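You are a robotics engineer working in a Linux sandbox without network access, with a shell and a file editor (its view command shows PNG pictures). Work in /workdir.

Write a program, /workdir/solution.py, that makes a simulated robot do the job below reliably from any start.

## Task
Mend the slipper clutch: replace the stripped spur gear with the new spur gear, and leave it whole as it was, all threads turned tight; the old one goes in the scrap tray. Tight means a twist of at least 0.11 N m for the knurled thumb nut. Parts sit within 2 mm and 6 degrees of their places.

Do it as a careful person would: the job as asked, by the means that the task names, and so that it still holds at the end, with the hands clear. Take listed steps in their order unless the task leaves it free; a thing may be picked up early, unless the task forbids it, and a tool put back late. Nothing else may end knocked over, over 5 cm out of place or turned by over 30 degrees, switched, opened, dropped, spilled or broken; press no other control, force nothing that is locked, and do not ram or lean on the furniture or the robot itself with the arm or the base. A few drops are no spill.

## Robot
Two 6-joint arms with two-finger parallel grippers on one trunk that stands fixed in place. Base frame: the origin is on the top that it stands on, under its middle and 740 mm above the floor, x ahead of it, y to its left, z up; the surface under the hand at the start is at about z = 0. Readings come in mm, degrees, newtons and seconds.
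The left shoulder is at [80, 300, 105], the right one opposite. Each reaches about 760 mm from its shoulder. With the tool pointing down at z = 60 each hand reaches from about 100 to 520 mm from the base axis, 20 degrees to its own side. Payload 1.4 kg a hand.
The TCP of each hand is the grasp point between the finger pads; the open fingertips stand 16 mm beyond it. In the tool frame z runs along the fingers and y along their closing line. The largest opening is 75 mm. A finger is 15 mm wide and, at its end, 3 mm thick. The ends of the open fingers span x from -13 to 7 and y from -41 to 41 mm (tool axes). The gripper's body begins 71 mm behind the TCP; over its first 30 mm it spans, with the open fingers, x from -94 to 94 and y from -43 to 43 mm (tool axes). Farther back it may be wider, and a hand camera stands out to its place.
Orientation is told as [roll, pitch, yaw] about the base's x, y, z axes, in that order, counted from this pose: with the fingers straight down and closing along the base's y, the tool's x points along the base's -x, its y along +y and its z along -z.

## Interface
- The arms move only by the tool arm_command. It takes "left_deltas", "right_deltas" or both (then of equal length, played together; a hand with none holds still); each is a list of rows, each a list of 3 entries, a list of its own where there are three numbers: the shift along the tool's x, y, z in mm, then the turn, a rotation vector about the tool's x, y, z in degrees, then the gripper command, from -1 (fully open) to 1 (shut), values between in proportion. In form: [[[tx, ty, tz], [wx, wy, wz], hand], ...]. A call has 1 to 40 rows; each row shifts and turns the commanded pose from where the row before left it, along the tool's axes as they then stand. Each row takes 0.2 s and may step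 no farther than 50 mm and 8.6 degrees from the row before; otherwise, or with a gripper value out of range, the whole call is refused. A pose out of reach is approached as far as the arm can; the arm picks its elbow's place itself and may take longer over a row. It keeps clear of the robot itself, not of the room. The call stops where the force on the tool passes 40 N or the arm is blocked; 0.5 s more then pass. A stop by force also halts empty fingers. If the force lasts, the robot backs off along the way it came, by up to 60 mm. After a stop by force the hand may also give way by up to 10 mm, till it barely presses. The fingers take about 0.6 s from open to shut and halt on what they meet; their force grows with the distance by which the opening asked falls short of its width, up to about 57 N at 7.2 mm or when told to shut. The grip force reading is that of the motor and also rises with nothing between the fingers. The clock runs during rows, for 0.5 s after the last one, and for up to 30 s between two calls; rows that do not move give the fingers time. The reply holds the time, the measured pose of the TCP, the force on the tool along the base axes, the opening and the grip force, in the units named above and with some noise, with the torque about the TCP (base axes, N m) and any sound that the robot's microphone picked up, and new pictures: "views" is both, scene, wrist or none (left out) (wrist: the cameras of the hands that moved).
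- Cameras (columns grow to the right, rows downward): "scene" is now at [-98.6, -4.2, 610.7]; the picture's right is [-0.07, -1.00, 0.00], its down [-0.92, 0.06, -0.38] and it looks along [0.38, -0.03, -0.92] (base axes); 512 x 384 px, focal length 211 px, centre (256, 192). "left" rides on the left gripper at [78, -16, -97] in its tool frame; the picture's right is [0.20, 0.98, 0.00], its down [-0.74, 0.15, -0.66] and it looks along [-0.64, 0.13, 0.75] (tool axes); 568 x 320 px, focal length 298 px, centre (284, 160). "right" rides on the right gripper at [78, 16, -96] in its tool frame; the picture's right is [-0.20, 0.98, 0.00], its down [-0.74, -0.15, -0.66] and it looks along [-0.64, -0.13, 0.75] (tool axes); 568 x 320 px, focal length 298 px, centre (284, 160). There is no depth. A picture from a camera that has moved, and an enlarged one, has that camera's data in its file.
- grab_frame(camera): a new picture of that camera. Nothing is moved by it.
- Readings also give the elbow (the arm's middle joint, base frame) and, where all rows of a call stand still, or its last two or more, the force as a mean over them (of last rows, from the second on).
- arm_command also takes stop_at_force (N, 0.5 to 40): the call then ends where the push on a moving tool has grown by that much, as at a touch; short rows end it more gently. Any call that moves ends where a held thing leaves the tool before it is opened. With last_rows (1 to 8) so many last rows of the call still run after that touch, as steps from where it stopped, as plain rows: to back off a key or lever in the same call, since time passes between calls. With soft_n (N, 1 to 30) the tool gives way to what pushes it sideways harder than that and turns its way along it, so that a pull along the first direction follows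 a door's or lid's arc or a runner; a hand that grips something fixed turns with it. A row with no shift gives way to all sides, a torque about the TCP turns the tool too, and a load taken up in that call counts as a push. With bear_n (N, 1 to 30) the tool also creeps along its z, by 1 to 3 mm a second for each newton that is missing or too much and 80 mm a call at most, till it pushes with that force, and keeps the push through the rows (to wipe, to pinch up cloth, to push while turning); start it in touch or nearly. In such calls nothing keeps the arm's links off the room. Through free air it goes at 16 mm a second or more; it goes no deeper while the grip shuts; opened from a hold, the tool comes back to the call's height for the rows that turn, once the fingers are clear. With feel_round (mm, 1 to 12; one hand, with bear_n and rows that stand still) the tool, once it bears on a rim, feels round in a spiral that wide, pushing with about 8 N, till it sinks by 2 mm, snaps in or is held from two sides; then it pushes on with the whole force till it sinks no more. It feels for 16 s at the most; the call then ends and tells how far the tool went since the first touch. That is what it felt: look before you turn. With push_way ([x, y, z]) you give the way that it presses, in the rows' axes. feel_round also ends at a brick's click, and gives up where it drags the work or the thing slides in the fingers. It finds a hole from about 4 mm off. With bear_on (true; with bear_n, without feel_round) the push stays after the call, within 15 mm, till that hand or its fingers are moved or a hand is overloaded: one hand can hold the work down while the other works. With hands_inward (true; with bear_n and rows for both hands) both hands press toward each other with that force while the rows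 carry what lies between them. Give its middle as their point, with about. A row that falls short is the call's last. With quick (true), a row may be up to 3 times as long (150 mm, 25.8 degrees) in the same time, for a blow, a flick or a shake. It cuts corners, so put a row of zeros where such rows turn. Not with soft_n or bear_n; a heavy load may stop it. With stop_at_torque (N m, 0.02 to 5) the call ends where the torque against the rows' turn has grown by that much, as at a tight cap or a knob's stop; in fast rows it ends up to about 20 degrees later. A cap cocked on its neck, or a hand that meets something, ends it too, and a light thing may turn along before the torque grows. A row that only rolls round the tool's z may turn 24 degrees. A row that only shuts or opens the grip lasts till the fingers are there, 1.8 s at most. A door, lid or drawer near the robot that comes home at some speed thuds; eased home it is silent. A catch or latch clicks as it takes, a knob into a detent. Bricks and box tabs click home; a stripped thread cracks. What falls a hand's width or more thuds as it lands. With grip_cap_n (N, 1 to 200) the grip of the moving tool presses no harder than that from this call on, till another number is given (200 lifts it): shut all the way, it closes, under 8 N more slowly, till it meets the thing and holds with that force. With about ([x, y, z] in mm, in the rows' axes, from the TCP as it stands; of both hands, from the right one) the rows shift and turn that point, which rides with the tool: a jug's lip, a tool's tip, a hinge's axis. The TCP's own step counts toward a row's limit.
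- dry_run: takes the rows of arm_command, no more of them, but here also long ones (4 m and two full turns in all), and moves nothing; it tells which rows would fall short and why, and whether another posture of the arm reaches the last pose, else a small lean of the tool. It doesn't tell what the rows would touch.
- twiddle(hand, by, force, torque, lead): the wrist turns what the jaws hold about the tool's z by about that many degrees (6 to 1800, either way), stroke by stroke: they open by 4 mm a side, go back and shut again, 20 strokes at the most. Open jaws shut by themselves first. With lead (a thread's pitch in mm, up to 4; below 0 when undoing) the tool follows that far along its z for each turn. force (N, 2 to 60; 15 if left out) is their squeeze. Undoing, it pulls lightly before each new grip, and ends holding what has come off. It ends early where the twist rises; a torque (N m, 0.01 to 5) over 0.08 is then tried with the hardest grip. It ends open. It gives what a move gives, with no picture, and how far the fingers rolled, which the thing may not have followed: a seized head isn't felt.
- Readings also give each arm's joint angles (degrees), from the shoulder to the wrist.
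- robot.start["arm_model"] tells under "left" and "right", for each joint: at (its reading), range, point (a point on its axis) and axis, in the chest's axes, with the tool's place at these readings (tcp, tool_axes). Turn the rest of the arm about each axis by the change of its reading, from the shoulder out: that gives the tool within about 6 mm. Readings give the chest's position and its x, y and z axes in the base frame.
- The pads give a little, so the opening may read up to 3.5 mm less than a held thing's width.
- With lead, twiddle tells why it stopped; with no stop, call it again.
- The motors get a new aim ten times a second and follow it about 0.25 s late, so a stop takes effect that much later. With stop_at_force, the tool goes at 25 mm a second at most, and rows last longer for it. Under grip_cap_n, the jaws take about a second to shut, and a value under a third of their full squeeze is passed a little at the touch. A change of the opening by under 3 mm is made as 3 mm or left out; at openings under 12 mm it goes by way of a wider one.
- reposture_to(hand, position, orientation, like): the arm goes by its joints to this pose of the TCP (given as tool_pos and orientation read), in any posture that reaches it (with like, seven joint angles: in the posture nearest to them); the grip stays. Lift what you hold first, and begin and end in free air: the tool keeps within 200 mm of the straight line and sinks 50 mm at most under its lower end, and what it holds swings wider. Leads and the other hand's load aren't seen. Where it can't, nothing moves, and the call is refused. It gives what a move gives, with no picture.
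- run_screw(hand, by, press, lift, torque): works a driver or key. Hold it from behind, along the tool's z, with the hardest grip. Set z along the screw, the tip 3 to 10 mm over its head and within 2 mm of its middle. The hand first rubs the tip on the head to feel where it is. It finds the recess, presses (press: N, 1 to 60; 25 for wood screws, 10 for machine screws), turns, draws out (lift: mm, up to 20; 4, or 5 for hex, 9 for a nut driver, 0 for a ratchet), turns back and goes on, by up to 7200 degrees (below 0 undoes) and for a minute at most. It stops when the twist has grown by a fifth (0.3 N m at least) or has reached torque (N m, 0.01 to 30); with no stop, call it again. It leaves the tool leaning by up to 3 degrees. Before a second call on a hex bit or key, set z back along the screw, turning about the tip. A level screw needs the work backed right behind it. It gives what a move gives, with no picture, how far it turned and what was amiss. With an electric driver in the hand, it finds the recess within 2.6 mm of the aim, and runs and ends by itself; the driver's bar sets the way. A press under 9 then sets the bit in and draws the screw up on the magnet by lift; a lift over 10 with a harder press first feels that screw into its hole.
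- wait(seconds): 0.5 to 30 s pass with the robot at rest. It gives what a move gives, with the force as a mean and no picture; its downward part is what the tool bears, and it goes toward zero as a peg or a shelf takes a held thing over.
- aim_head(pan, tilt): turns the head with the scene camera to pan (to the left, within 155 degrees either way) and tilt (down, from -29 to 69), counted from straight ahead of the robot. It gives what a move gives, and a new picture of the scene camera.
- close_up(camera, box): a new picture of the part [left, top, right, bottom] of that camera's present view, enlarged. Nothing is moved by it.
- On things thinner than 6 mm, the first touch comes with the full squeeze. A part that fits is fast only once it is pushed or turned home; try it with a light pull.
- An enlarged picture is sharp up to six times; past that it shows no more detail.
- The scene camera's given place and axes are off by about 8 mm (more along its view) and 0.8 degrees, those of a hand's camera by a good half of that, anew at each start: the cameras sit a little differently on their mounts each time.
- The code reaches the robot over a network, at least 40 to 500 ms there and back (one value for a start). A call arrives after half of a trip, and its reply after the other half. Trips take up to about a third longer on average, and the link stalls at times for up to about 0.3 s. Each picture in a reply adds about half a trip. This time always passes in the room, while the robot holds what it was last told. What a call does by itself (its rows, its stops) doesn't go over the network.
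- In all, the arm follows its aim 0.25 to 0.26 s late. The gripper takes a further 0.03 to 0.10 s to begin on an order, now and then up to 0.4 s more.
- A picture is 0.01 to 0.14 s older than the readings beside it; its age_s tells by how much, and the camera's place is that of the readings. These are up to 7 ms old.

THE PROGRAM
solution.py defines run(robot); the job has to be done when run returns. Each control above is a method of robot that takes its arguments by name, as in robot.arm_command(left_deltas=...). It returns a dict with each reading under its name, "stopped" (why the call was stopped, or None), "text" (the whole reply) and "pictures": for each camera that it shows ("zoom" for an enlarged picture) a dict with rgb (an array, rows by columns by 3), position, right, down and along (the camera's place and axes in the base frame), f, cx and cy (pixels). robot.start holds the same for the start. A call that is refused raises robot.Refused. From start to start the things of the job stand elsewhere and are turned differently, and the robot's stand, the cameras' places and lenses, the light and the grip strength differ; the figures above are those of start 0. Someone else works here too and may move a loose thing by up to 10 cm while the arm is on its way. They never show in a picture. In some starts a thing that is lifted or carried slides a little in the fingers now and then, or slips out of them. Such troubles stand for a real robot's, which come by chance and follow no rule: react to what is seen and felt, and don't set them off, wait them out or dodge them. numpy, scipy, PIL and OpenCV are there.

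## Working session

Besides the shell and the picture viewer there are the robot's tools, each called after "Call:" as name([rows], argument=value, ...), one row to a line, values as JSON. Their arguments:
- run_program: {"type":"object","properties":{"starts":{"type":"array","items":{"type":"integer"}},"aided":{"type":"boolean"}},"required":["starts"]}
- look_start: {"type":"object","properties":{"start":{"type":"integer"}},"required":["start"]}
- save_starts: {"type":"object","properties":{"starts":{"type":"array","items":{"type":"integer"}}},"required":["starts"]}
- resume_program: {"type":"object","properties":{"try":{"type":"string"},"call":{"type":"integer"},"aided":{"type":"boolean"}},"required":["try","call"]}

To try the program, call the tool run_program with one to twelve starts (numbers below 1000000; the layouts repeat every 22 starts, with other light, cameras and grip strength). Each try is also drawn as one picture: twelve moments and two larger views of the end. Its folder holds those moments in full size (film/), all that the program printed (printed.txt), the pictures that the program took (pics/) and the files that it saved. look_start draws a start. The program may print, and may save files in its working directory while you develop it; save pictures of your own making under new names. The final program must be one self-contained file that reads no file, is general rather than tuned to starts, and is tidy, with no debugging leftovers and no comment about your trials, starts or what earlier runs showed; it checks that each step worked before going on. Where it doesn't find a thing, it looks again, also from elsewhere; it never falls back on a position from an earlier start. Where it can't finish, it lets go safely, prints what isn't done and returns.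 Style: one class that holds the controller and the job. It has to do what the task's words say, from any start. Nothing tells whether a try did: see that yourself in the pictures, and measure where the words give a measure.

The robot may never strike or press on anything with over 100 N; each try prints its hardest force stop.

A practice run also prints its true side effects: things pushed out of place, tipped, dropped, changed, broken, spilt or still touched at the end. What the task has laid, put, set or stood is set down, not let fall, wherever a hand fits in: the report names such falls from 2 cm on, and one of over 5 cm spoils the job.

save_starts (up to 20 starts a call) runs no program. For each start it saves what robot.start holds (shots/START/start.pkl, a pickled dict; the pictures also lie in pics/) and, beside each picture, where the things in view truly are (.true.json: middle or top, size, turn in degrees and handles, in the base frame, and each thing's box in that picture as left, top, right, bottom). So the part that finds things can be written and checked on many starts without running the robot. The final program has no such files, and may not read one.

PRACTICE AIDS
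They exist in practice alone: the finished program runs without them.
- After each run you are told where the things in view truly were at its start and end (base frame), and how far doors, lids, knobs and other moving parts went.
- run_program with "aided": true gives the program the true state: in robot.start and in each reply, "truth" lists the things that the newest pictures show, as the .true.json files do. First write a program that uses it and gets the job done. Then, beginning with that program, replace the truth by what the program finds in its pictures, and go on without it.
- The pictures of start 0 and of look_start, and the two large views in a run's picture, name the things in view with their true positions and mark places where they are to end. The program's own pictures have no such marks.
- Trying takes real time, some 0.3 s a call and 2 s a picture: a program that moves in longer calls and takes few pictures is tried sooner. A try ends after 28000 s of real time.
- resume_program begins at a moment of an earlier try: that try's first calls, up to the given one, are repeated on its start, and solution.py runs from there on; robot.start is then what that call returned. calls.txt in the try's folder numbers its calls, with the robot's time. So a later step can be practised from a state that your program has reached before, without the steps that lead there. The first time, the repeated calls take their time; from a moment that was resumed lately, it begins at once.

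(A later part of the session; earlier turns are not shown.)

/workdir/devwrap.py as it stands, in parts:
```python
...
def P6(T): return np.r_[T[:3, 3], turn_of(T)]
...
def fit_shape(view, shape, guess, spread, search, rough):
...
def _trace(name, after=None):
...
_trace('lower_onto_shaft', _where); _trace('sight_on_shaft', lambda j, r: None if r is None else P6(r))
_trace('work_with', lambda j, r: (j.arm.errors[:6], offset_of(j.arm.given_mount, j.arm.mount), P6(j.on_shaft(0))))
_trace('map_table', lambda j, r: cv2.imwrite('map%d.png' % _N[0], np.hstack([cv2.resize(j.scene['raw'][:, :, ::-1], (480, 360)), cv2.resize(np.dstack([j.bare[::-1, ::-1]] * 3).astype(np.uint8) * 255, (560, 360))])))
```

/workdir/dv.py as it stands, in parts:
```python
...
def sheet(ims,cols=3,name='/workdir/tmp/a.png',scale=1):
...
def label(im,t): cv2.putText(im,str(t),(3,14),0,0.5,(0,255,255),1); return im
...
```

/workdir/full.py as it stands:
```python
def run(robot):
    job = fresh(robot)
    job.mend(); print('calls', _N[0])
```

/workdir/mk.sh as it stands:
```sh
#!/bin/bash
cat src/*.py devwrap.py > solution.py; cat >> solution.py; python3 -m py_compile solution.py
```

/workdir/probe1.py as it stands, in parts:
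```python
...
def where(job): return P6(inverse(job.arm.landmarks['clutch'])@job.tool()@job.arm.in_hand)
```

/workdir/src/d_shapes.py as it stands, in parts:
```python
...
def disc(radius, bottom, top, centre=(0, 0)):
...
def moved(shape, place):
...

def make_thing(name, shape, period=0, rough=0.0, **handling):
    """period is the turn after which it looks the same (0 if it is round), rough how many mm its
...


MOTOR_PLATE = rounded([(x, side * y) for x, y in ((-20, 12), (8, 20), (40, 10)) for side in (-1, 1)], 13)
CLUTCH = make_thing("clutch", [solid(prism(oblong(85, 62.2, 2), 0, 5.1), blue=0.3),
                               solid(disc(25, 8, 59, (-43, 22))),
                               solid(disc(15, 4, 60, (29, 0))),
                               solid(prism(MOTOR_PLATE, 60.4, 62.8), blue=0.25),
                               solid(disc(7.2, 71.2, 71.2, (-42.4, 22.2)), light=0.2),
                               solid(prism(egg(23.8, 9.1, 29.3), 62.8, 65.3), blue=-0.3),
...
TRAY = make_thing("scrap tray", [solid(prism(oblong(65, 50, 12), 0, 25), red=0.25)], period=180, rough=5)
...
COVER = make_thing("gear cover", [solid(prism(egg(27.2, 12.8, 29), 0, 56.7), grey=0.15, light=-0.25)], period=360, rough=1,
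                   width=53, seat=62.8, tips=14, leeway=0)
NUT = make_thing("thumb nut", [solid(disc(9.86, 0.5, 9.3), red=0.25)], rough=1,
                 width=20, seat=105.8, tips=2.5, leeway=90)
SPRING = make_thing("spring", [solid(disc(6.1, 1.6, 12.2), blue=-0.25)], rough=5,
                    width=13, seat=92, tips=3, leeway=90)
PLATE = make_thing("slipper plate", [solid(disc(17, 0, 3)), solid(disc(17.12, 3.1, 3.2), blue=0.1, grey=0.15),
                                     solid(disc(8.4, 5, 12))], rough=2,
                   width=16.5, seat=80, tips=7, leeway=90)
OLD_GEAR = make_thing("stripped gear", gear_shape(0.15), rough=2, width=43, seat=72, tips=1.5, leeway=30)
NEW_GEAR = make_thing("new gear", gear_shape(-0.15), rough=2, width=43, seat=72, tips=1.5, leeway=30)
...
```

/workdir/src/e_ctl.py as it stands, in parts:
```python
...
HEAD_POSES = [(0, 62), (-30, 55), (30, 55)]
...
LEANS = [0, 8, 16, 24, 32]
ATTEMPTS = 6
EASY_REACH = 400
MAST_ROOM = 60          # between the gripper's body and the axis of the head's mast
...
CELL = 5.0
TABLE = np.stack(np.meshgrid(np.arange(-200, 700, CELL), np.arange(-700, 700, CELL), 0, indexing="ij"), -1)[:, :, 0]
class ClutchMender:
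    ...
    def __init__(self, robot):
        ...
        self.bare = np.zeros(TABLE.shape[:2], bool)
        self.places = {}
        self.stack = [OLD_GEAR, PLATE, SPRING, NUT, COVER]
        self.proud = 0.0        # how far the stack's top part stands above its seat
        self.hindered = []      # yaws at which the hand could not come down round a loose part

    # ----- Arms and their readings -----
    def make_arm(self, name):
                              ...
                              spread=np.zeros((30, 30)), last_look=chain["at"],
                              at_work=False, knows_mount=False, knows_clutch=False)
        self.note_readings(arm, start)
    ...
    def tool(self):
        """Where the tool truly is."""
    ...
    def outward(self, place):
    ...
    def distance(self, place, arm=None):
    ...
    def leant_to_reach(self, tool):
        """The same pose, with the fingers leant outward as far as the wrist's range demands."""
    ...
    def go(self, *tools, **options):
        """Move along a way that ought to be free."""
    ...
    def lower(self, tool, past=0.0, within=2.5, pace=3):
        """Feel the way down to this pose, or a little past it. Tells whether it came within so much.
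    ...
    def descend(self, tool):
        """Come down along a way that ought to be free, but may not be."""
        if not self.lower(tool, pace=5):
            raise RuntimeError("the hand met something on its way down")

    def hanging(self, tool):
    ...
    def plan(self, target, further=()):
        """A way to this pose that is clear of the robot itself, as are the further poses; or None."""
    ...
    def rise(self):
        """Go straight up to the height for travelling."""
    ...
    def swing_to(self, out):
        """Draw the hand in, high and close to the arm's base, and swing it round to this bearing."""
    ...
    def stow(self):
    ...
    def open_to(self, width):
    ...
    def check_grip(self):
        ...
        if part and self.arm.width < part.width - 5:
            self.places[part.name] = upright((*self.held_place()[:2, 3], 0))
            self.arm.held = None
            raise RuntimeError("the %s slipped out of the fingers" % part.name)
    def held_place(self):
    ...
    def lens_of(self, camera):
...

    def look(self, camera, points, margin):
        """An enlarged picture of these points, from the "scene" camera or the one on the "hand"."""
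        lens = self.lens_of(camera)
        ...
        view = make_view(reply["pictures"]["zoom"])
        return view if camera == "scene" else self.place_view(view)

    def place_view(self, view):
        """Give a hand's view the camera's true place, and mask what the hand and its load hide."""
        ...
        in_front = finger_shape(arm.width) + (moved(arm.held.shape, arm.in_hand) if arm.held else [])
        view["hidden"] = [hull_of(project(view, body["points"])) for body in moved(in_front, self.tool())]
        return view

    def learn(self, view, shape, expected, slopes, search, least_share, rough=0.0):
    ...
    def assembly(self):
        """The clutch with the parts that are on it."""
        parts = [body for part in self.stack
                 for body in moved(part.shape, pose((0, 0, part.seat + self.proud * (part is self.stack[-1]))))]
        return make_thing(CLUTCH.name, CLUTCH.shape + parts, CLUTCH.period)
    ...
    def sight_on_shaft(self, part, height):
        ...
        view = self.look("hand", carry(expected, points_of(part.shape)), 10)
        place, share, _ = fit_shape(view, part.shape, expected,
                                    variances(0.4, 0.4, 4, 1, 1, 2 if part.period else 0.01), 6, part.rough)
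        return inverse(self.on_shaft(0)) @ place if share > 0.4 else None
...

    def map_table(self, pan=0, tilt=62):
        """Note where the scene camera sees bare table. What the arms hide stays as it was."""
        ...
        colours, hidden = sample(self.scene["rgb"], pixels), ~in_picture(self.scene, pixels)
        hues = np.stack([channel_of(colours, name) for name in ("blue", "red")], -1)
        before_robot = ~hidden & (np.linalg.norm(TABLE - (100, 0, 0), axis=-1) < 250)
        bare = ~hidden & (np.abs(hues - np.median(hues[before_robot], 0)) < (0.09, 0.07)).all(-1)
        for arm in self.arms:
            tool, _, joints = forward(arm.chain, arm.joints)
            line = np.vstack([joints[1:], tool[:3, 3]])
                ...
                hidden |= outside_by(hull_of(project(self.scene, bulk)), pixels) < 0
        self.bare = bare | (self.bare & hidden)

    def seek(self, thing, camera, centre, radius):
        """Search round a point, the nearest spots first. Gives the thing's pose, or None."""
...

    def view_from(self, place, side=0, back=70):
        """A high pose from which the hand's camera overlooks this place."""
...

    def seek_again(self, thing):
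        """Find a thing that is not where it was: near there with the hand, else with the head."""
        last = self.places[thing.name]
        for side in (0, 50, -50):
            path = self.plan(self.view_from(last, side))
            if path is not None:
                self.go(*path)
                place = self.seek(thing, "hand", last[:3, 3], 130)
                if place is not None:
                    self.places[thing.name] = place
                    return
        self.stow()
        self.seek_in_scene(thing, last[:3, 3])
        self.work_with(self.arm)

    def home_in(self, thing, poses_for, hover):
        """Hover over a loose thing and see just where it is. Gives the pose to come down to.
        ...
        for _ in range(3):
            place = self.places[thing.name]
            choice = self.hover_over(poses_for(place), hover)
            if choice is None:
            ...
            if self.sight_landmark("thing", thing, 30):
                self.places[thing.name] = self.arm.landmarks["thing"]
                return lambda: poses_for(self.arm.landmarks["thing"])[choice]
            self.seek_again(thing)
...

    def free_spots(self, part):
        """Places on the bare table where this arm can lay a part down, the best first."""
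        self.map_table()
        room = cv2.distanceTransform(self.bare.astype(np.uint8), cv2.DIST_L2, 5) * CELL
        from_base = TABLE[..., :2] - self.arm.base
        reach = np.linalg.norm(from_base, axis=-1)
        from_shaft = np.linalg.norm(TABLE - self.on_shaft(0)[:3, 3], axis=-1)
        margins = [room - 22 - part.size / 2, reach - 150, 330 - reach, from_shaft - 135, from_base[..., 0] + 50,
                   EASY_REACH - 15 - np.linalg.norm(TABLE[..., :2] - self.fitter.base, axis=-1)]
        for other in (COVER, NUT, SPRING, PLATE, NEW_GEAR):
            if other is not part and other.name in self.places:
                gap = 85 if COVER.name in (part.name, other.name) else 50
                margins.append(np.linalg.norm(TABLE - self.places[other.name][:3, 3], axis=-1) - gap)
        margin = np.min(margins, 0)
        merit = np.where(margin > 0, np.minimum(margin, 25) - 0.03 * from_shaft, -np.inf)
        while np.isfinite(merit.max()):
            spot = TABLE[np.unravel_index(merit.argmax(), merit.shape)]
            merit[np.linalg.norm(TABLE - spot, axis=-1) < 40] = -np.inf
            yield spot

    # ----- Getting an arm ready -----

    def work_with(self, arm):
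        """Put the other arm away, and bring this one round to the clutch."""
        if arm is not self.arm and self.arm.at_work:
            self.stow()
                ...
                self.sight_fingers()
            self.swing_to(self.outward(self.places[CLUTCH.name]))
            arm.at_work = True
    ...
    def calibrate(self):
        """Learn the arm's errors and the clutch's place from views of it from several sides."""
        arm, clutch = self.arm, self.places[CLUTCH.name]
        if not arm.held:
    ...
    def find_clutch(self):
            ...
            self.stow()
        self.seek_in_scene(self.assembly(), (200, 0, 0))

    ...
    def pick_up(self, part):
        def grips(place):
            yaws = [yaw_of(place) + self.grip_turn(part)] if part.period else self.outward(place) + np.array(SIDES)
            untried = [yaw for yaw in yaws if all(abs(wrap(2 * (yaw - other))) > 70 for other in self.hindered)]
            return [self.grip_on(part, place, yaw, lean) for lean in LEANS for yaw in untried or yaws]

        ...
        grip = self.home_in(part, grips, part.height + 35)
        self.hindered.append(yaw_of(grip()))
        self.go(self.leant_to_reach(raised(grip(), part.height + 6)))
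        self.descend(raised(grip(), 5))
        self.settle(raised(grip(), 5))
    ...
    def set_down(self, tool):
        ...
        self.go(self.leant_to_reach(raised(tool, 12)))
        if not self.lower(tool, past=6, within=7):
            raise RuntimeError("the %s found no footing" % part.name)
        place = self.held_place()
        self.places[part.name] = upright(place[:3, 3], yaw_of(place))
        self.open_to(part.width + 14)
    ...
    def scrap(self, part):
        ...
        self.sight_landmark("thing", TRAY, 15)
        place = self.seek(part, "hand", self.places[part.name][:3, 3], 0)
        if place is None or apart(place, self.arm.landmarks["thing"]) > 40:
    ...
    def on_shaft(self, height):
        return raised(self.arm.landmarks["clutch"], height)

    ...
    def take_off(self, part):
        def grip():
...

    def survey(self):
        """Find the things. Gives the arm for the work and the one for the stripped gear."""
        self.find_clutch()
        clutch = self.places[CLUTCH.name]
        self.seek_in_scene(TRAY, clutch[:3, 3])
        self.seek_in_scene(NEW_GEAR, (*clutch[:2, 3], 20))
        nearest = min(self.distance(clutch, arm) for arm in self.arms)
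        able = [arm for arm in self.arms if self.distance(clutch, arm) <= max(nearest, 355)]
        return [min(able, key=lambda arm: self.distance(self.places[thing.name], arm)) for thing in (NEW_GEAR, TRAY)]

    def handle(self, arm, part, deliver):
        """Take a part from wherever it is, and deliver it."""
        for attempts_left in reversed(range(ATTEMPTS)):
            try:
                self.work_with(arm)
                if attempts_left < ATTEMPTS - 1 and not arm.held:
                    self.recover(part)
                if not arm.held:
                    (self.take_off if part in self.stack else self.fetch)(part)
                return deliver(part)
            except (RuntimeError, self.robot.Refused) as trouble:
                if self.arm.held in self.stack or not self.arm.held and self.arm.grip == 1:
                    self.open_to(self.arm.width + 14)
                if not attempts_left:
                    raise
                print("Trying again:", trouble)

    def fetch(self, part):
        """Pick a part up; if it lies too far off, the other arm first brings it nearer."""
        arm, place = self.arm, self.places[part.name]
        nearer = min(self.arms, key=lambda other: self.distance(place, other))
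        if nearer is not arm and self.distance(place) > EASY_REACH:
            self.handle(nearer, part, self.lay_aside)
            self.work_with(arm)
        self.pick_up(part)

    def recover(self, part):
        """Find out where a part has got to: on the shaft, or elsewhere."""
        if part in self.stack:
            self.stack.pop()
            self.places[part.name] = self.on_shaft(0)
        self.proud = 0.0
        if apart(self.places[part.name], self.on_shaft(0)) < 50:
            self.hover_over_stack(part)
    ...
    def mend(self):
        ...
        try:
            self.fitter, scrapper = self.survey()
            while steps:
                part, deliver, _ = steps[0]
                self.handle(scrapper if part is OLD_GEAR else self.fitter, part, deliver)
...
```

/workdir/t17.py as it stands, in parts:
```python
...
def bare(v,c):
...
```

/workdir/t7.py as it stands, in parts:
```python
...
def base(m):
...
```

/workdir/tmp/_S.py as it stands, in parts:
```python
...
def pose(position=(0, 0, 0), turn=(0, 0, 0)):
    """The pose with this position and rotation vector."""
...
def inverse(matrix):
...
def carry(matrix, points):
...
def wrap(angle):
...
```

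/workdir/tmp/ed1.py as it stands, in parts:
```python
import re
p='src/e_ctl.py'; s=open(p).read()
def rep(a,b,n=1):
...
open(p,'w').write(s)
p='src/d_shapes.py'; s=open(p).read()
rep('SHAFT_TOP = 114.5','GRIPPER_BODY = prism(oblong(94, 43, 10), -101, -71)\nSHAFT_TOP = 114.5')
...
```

View /workdir/tmp/a.png

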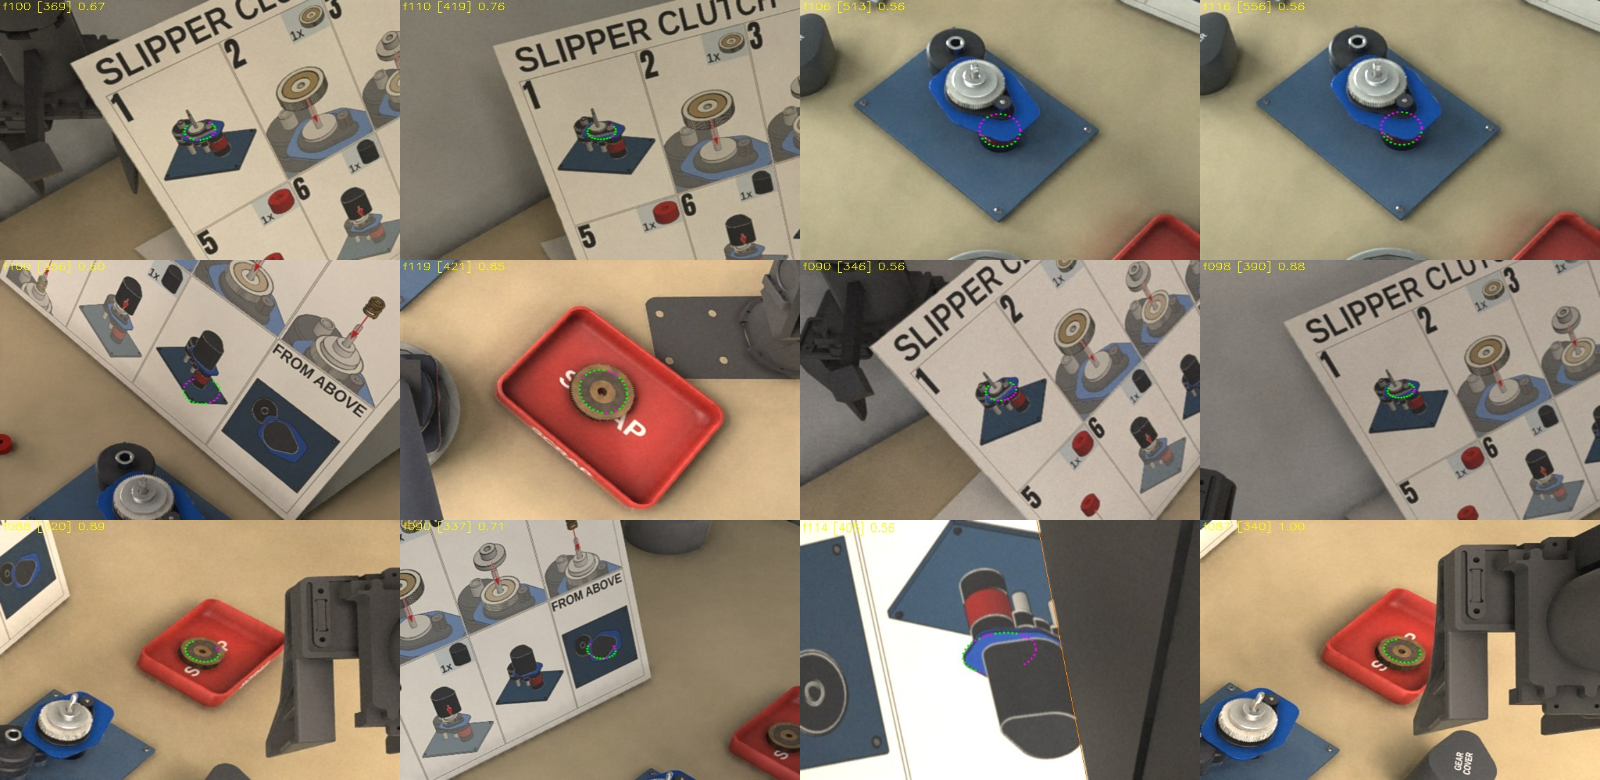

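```bash
cd /workdir && cat > tmp/ed.py <<'E'
def load(p):
    global s,P
    P=p; s=open(p).read()
def save(): open(P,'w').write(s)
def rep(a,b,n=1):
    global s
    assert s.count(a)==n,(s.count(a),a)
    s=s.replace(a,b)
def cut(a,b,new):
    global s
    i=s.index(a); j=s.index(b,i) if b else len(s); s=s[:i]+new+s[j:]
E
cat > tmp/ed2.py <<'E'
import sys; sys.path.insert(0,'tmp')
from ed import *
load('src/d_shapes.py')
cut('def make_thing','MOTOR_PLATE','''def plate_shape(radius, **steps):
    return [solid(disc(17, 0, 3)), solid(disc(radius, 3.1, 3.2), blue=0.1, grey=0.15, **steps), solid(disc(8.4, 5, 12))]


def make_thing(name, shape, period=0, rough=0.0, seated=None, **handling):
    """period is the turn after which it looks the same (0 if it is round), rough how many mm its
    distance may be misjudged by its outline, and seated its shape as it shows on the shaft."""
    extent = np.ptp(points_of(shape), axis=0)
    return SimpleNamespace(name=name, shape=shape, seated=seated or shape, size=extent[:2].max(), height=extent[2],
                           period=period, rough=rough, **handling)


''')
cut('PLATE = make_thing("slipper','OLD_GEAR =','''PLATE = make_thing("slipper plate", plate_shape(17.1), seated=plate_shape(17.22, light=-0.1), rough=2,
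                   width=16.5, seat=80, tips=7, leeway=90)
''')
save()
load('src/e_ctl.py')
rep('ATTEMPTS = 6\n','RETRIES = 12           # in the whole job\n')
rep('''        self.places = {}
''','''        self.clutch_in_scene = None
        self.places = {}        # of the loose things, in the clutch's frame
''')
rep('''        self.hindered = []      # yaws at which the hand could not come down round a loose part
''','''        self.retries = RETRIES
''')
rep('''at_work=False, knows_mount''','''blocked=[], at_work=False, knows_mount''')
rep('''        if not self.lower(tool, pace=5):
''','''        if not self.lower(tool, pace=5):
            self.arm.blocked.append(tool)
''')
rep('''            self.places[part.name] = upright((*self.held_place()[:2, 3], 0))
''','''            self.note_place(part, upright((*self.held_place()[:2, 3], 0)))
''')
rep('moved(part.shape, pose((0, 0, part.seat + self.proud','moved(part.seated, pose((0, 0, part.seat + self.proud')
rep('''        place, share, _ = fit_shape(view, part.shape, expected,
                                    variances(0.4''','''        place, share, _ = fit_shape(view, part.seated, expected,
                                    variances(0.4''')
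rep('''    def map_table(self''','''    def origin(self, camera="hand"):
        """The clutch's pose as this camera has it. The cameras agree only relative to it."""
        return self.clutch_in_scene if camera == "scene" else self.arm.landmarks["clutch"]

    def place_of(self, thing, camera="hand"):
        return self.origin(camera) @ self.places[thing.name]

    def note_place(self, thing, place, camera="hand"):
        self.places[thing.name] = inverse(self.origin(camera)) @ place

    def map_table(self''')
cut('    def seek(self','    def view_from','''    def may_lie_at(self, part, place):
        """Whether a place, in the clutch's frame, is neither taken nor on something large."""
        covered = 1 - cv2.medianBlur(self.bare.astype(np.uint8), 7)
        large = cv2.morphologyEx(covered, cv2.MORPH_OPEN, cv2.getStructuringElement(cv2.MORPH_ELLIPSE, (31, 31)))
        cell = np.linalg.norm(TABLE - (self.clutch_in_scene @ place)[:3, 3], axis=-1).argmin()
        others = [other for name, other in self.places.items() if name not in (part.name, TRAY.name)]
        return not large.flat[cell] and all(apart(place, other) > 20 for other in others)

    def seek(self, thing, camera, centre, radius):
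        """Search round a point, the nearest spots first. Gives the thing's pose, or None."""
        step, is_part = 0.8 * thing.size, thing.size < 100
        steps = step * np.arange(-int(radius / step + 0.5), int(radius / step + 0.5) + 1)
        cells = np.array(sorted(((x, y, 0) for x in steps for y in steps if np.hypot(x, y) < radius + step / 2),
                                key=norm)) + centre
        lens = self.lens_of(camera)
        cells = cells[in_picture(lens, project(lens, cells))]
        spread = variances(10, 10, 10 if is_part else 0.3, 0.5, 0.5, 10 if thing.period else 0.01)
        tower = moved(self.assembly().shape[1:], self.origin(camera)) if is_part else []
        best, best_share = None, 0.55
        while len(cells) and best_share < 0.78:
            view = self.look(camera, cells[0] + disc(4 * thing.size, 0, 0), 0, tower)
            shown = in_picture(view, project(view, cells), 0.5 * thing.size * scale_at(view, cells[0]))
            shown[0] = True
            guesses = [upright(cell, yaw) for cell in cells[shown] for yaw in range(0, max(thing.period, 1), 18)]
            cells = cells[~shown]
            guesses = [guess for guess in likely_places(view, thing.shape, guesses, 0.6 * step)
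                       if not is_part or self.may_lie_at(thing, inverse(self.origin(camera)) @ guess)]
            for guess in guesses[:2]:
                close = self.look(camera, carry(guess, points_of(thing.shape)), 0.3 * thing.size, tower)
                for turn in range(0, max(thing.period, 1), 180):
                    place, share, _ = fit_shape(close, thing.shape, guess @ upright((0, 0, 0), turn), spread,
                                                0.2 * thing.size, 20 if camera == "scene" else thing.rough + 1)
                    if share > best_share:
                        best, best_share = upright(place[:3, 3], yaw_of(place)), share
                if best_share >= 0.78:
                    break
        return best

    def seek_in_scene(self, thing, centre, radius=520):
        """Search with the head; if need be from other sides and with the arms drawn in."""
        for attempt, (pan, tilt) in enumerate(HEAD_POSES):
            if attempt == 1:
                working = self.arm
                for self.arm in self.arms:
                    self.stow()
                self.arm = working
            self.map_table(pan, tilt)
            place = self.seek(thing, "scene", np.array(centre, float), radius)
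            if place is not None:
                return place
        raise RuntimeError("the %s is not to be found" % thing.name)

''')
cut('    def seek_again','    def home_in','''    def seek_again(self, thing):
        """Find a thing that is not where it was: near there with the hand, else with the head."""
        last = self.place_of(thing)
        for side in (0, 50, -50):
            path = self.plan(self.view_from(last, side))
            if path is not None:
                self.go(*path)
                place = self.seek(thing, "hand", last[:3, 3], 130)
                if place is not None:
                    return self.note_place(thing, place)
        self.stow()
        self.note_place(thing, self.seek_in_scene(thing, self.place_of(thing, "scene")[:3, 3], 300), "scene")
        self.work_with(self.arm)

''')
rep('''            place = self.places[thing.name]
            choice''','''            place = self.place_of(thing)
            choice''')
rep('''                self.places[thing.name] = self.arm.landmarks["thing"]
''','''                self.note_place(thing, self.arm.landmarks["thing"])
''')
cut('    def free_spots','    # ----- Getting an arm','''    def free_spots(self, part):
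        """Places on the bare table where this arm can lay a part down, the best first."""
        def distance_to(point):
            return np.linalg.norm(table - point[:2], axis=-1)

        self.map_table()
        table = carry(self.origin() @ inverse(self.origin("scene")), TABLE)[..., :2]
        room = cv2.distanceTransform(self.bare.astype(np.uint8), cv2.DIST_L2, 5) * CELL
        reach, from_shaft = distance_to(self.arm.base), distance_to(self.origin()[:3, 3])
        margins = [room - 22 - part.size / 2, reach - 140, from_shaft - 135, table[..., 0] - self.arm.base[0] + 50]
        margins += [distance_to(tool[:3, 3]) - 35 for tool in self.arm.blocked]
        for other in (COVER, NUT, SPRING, PLATE, NEW_GEAR):
            if other is not part and other.name in self.places:
                gap = 85 if COVER.name in (part.name, other.name) else 50
                margins.append(distance_to(self.place_of(other)[:3, 3]) - gap)
        margin = np.min(margins, 0)
        strain = np.maximum(reach - 310, 0) + np.maximum(distance_to(self.fitter.base) - EASY_REACH + 30, 0)
        merit = np.where(margin > 0, np.minimum(margin, 25) - 0.03 * from_shaft - 0.5 * strain, -np.inf)
        spots = []
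        while merit.max() > -60 and len(spots) < 10:
            spots.append(np.r_[table[np.unravel_index(merit.argmax(), merit.shape)], 0])
            merit[distance_to(spots[-1]) < 30] = -np.inf
        return spots

''')
rep('''    def look(self, camera, points, margin):
        """An enlarged picture of these points, from the "scene" camera or the one on the "hand"."""''',
'''    def look(self, camera, points, margin, masked=()):
        """An enlarged picture of these points, from the "scene" camera or the one on the "hand"."""''')
rep('''        return view if camera == "scene" else self.place_view(view)
''','''        if camera == "hand":
            self.place_view(view)
        view["hidden"] += [hull_of(project(view, body["points"])) for body in masked]
        return view
''')
rep('''moved(in_front, self.tool())]
        return view
''','''moved(in_front, self.tool())]
''')
rep('self.swing_to(self.outward(self.places[CLUTCH.name]))','self.swing_to(self.outward(self.clutch_in_scene))')
rep('arm, clutch = self.arm, self.places[CLUTCH.name]','arm, clutch = self.arm, self.clutch_in_scene')
rep('        self.seek_in_scene(self.assembly(), (200, 0, 0))','        self.clutch_in_scene = self.seek_in_scene(self.assembly(), (200, 0, 0))')
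rep('''            untried = [yaw for yaw in yaws if all(abs(wrap(2 * (yaw - other))) > 70 for other in self.hindered)]
''','''            tried = [yaw_of(tool) for tool in self.arm.blocked if apart(tool, place) < 25]
            untried = [yaw for yaw in yaws if all(abs(wrap(2 * (yaw - other))) > 70 for other in tried)]
''')
rep('''        self.hindered.append(yaw_of(grip()))
        self.go(self.leant_to_reach(raised(grip(), part.height + 6)))
''','''        self.descend(self.leant_to_reach(raised(grip(), part.height + 6)))
''')
rep('        self.hindered = []\n','')
rep('''        if not self.lower(tool, past=6, within=7):
''','''        if not self.lower(tool, past=6, within=7):
            self.arm.blocked.append(tool)
            self.rise()
''')
rep('        self.places[part.name] = upright(place[:3, 3], yaw_of(place))','        self.note_place(part, upright(place[:3, 3], yaw_of(place)))')
rep('self.seek(part, "hand", self.places[part.name][:3, 3], 0)','self.seek(part, "hand", self.place_of(part)[:3, 3], 0)')
rep('return raised(self.arm.landmarks["clutch"], height)','return raised(self.origin(), height)')
cut('    def survey(self)','    def recover(self','''    def survey(self):
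        """Find the things. Gives the arm for the work and the one for the stripped gear."""
        self.find_clutch()
        for thing, height in ((TRAY, 0), (NEW_GEAR, 20)):
            self.note_place(thing, self.seek_in_scene(thing, (*self.clutch_in_scene[:2, 3], height)), "scene")
        nearest = min(self.distance(self.clutch_in_scene, arm) for arm in self.arms)
        able = [arm for arm in self.arms if self.distance(self.clutch_in_scene, arm) <= max(nearest, 355)]
        return [min(able, key=lambda arm: self.distance(self.place_of(thing, "scene"), arm)) for thing in (NEW_GEAR, TRAY)]

    def handle(self, arm, part, deliver):
        """Take a part from wherever it is, and deliver it."""
        astray = False
        while True:
            try:
                self.work_with(arm)
                if not arm.held:
                    if astray:
                        self.recover(part)
                    if part in self.stack:
                        self.take_off(part)
                    else:
                        self.bring_near(arm, part)
                        self.work_with(arm)
                        self.pick_up(part)
                return deliver(part)
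            except (RuntimeError, self.robot.Refused) as trouble:
                if self.arm.held in self.stack or not self.arm.held and self.arm.grip == 1:
                    self.open_to(self.arm.width + 14)
                if not self.retries:
                    raise
                print("Trying again:", trouble)
                self.retries, astray = self.retries - 1, True

    def bring_near(self, arm, part):
        """If a part lies too far off for this arm, the other one lays it nearer."""
        place = self.place_of(part, "scene")
        nearer = min(self.arms, key=lambda other: self.distance(place, other))
        if nearer is not arm and self.distance(place, arm) > EASY_REACH:
            self.handle(nearer, part, self.lay_aside)

''')
rep('''            self.places[part.name] = self.on_shaft(0)
''','''            self.note_place(part, self.on_shaft(0))
''')
rep('if apart(self.places[part.name], self.on_shaft(0)) < 50:','if apart(self.place_of(part), self.on_shaft(0)) < 50:')
rep('''            self.fitter, scrapper = self.survey()
''','''            self.fitter, scrapper = self.survey()
            self.bring_near(self.fitter, NEW_GEAR)
''')
save()
load('devwrap.py')
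rep("_trace('work_with', lambda j, r: (j.arm.errors[:6], offset_of(j.arm.given_mount, j.arm.mount), P6(j.on_shaft(0))))","_trace('calibrate', lambda j, r: (j.arm.errors[:6], offset_of(j.arm.given_mount, j.arm.mount), P6(j.on_shaft(0))))")
save()
E
python3 tmp/ed2.py && ./mk.sh < full.py && grep -n 'self.places' src/e_ctl.py
cat > t23.py <<'E'
import dv, glob, cv2, re, numpy as np
ims=[]
for s in (5,11,16,8,26,31,35,36):
    g=sorted(glob.glob(f'runs/026_start{s}/map*.png'),key=lambda f:int(re.findall(r'map(\d+)',f)[0]))
    for f in (g[2],g[6]):
        b=cv2.resize(cv2.imread(f,0)[:,480:],(280,180),interpolation=cv2.INTER_AREA)>127
        cov=1-cv2.medianBlur(b.astype(np.uint8),7); L=cv2.morphologyEx(cov,cv2.MORPH_OPEN,cv2.getStructuringElement(cv2.MORPH_ELLIPSE,(31,31)))
        ims.append(dv.label(np.dstack([b*255,b*255,np.maximum(b*255,L*200)]).astype(np.uint8),s))
dv.sheet(ims,4,scale=1.4)
E
python3 t23.py
```

```text
42:        self.places = {}        # of the loose things, in the clutch's frame
436:        return self.origin(camera) @ self.places[thing.name]
439:        self.places[thing.name] = inverse(self.origin(camera)) @ place
462:        others = [other for name, other in self.places.items() if name not in (part.name, TRAY.name)]
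560:            if other is not part and other.name in self.places:
747:        self.places.pop(part.name, None)
```

View /workdir/tmp/a.png

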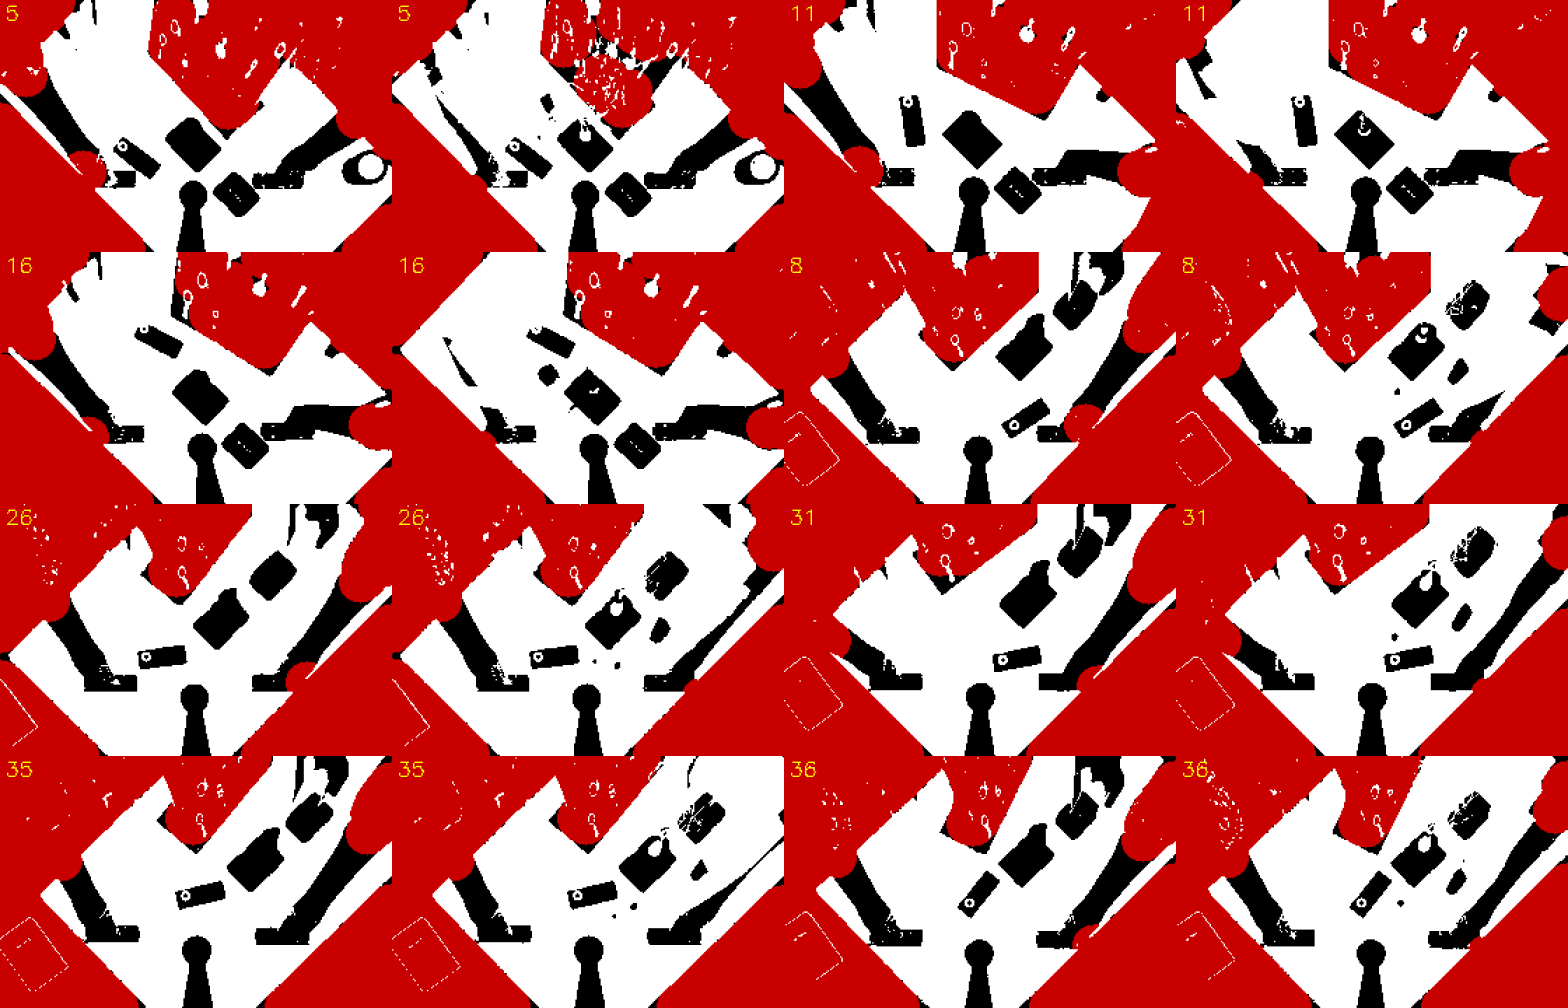

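```bash
cd /workdir && cat > tmp/ed3.py <<'E'
import sys; sys.path.insert(0,'tmp')
from ed import *
load('src/e_ctl.py')
cut('        hues = np.stack([channel_of','        for arm in self.arms:\n            tool, _, joints','''        tones = np.stack([channel_of(colours, name) for name in ("blue", "red", "light")], -1)
        before_robot = ~hidden & (np.linalg.norm(TABLE - (100, 0, 0), axis=-1) < 250)
        alike = np.abs(tones - np.median(tones[before_robot], 0)) < (0.09, 0.07, 0.15)
        bare = ~hidden & alike[..., 0] & alike[..., 1]
''')
rep('self.bare = bare | (self.bare & hidden)','self.bare = np.where(hidden, self.bare | (bare & alike[..., 2]), bare)')
save()
E
python3 tmp/ed3.py && ./mk.sh < full.py
```

```text
(no output)
```

Call:
run_program(starts=[5,11,16,26,8,35], aided=true)

```text
start 5: the program ran to its end; ended at 881 s after 462 calls; force stops 0; side effects: none; picture: runs/027_start5/film.png
truly, at the start (base frame, mm): new spur gear middle [165.0, 243.0, 24.0], turned -127.0 degrees; gear cover middle [182.0, -2.0, 92.0], turned -135.0 degrees; scrap tray top [7.0, -148.0, 4.0], turned -135.0 degrees; leaflet middle [419.0, -44.0, 133.0], turned -137.0 degrees; peg block middle [134.0, 201.0, 13.0], turned -127.0 degrees; scrap tray middle [7.0, -148.0, 13.0], turned -135.0 degrees; duct tape middle [99.0, -587.0, 24.0], turned -135.0 degrees
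truly, at the end (base frame, mm): gear cover middle [182.0, -2.0, 92.0], turned -135.0 degrees; stripped spur gear middle [15.0, -145.0, 8.0], turned -40.0 degrees; scrap tray top [10.0, -142.0, 4.0], turned -135.0 degrees; peg block middle [134.0, 201.0, 13.0], turned -127.0 degrees; scrap tray middle [10.0, -142.0, 13.0], turned -135.0 degrees; leaflet middle [419.0, -44.0, 133.0], turned -137.0 degrees; duct tape middle [99.0, -587.0, 24.0], turned -135.0 degrees
The clutch is mended.
calls 462

start 11: the program ran to its end; ended at 903 s after 465 calls; force stops 0; side effects: none; picture: runs/027_start11/film.png
truly, at the start (base frame, mm): new spur gear middle [298.0, 213.0, 24.0], turned -172.0 degrees; gear cover middle [182.0, -2.0, 92.0], turned -135.0 degrees; scrap tray top [7.0, -148.0, 4.0], turned -135.0 degrees; peg block middle [246.0, 206.0, 13.0], turned -172.0 degrees; leaflet middle [424.0, -103.0, 133.0], turned -116.0 degrees; scrap tray middle [7.0, -148.0, 13.0], turned -135.0 degrees; duct tape middle [99.0, -587.0, 24.0], turned -135.0 degrees
truly, at the end (base frame, mm): gear cover middle [182.0, -2.0, 92.0], turned -135.0 degrees; stripped spur gear middle [-2.0, -149.0, 8.0], turned -170.0 degrees; scrap tray top [3.0, -143.0, 4.0], turned -135.0 degrees; peg block middle [246.0, 206.0, 13.0], turned -172.0 degrees; leaflet middle [424.0, -103.0, 133.0], turned -116.0 degrees; scrap tray middle [3.0, -143.0, 13.0], turned -135.0 degrees; duct tape middle [99.0, -587.0, 24.0], turned -135.0 degrees
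The clutch is mended.
calls 465

start 16: the program ran to its end; ended at 1022 s after 493 calls; force stops 0; side effects: none; picture: runs/027_start16/film.png
truly, at the start (base frame, mm): new spur gear middle [413.0, 194.0, 24.0], turned -119.0 degrees; gear cover middle [182.0, -2.0, 92.0], turned -135.0 degrees; scrap tray top [7.0, -148.0, 4.0], turned -135.0 degrees; peg block middle [387.0, 148.0, 13.0], turned -119.0 degrees; leaflet middle [443.0, -119.0, 133.0], turned -123.0 degrees; scrap tray middle [7.0, -148.0, 13.0], turned -135.0 degrees; duct tape middle [99.0, -587.0, 24.0], turned -135.0 degrees
truly, at the end (base frame, mm): new spur gear middle [187.0, 3.0, 76.0], turned 153.0 degrees; gear cover middle [182.0, -2.0, 92.0], turned -134.0 degrees; stripped spur gear middle [19.0, -147.0, 8.0], turned -45.0 degrees; scrap tray top [10.0, -142.0, 4.0], turned -135.0 degrees; leaflet middle [443.0, -119.0, 133.0], turned -123.0 degrees; peg block middle [387.0, 148.0, 13.0], turned -119.0 degrees; scrap tray middle [10.0, -142.0, 13.0], turned -135.0 degrees; duct tape middle [99.0, -587.0, 24.0], turned -135.0 degrees
The clutch is mended.
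calls 493

start 26: the program ran to its end; ended at 890 s after 553 calls; force stops 0; side effects: none; picture: runs/027_start26/film.png
truly, at the start (base frame, mm): new spur gear middle [143.0, 166.0, 24.0], turned -83.0 degrees; gear cover middle [284.0, -101.0, 92.0], turned -45.0 degrees; scrap tray top [431.0, -276.0, 4.0], turned -45.0 degrees; scrap tray middle [431.0, -276.0, 13.0], turned -45.0 degrees; leaflet middle [551.0, -6.0, 133.0], turned -38.0 degrees; peg block middle [150.0, 114.0, 13.0], turned -83.0 degrees
truly, at the end (base frame, mm): gear cover middle [285.0, -101.0, 92.0], turned -45.0 degrees; stripped spur gear middle [425.0, -283.0, 8.0], turned -26.0 degrees; scrap tray top [431.0, -282.0, 4.0], turned -45.0 degrees; peg block middle [150.0, 114.0, 13.0], turned -83.0 degrees; scrap tray middle [431.0, -282.0, 13.0], turned -45.0 degrees
Trying again: the slipper plate does not sit right
The clutch is mended.
calls 553

start 8: the program ran to its end; ended at 934 s after 444 calls; force stops 0; side effects: none; picture: runs/027_start8/film.png
truly, at the start (base frame, mm): new spur gear middle [84.0, -123.0, 24.0], turned -57.0 degrees; gear cover middle [355.0, -171.0, 92.0], turned -45.0 degrees; scrap tray top [502.0, -346.0, 4.0], turned -45.0 degrees; scrap tray middle [502.0, -346.0, 13.0], turned -45.0 degrees; leaflet middle [490.0, -3.0, 133.0], turned -48.0 degrees; peg block middle [112.0, -166.0, 13.0], turned -57.0 degrees
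truly, at the end (base frame, mm): gear cover middle [355.0, -171.0, 92.0], turned -44.0 degrees; stripped spur gear middle [502.0, -340.0, 8.0], turned -110.0 degrees; scrap tray top [502.0, -346.0, 4.0], turned -45.0 degrees; leaflet middle [490.0, -3.0, 133.0], turned -48.0 degrees; peg block middle [112.0, -166.0, 13.0], turned -57.0 degrees; scrap tray middle [502.0, -346.0, 13.0], turned -45.0 degrees
The clutch is mended.
calls 444

start 35: the program ran to its end; ended at 915 s after 466 calls; force stops 0; side effects: none; picture: runs/027_start35/film.png
truly, at the start (base frame, mm): new spur gear middle [186.0, 41.0, 24.0], turned -76.0 degrees; gear cover middle [320.0, -207.0, 92.0], turned -45.0 degrees; scrap tray top [467.0, -382.0, 4.0], turned -45.0 degrees; scrap tray middle [467.0, -382.0, 13.0], turned -45.0 degrees; leaflet middle [564.0, -51.0, 133.0], turned -39.0 degrees; peg block middle [198.0, -10.0, 13.0], turned -76.0 degrees
truly, at the end (base frame, mm): gear cover middle [320.0, -207.0, 92.0], turned -45.0 degrees; stripped spur gear middle [460.0, -391.0, 8.0], turned -17.0 degrees; scrap tray top [468.0, -389.0, 4.0], turned -45.0 degrees; peg block middle [198.0, -10.0, 13.0], turned -76.0 degrees; leaflet middle [564.0, -51.0, 133.0], turned -39.0 degrees; scrap tray middle [468.0, -389.0, 13.0], turned -45.0 degrees
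Trying again: the new gear is not between the fingers
The clutch is mended.
calls 466
```

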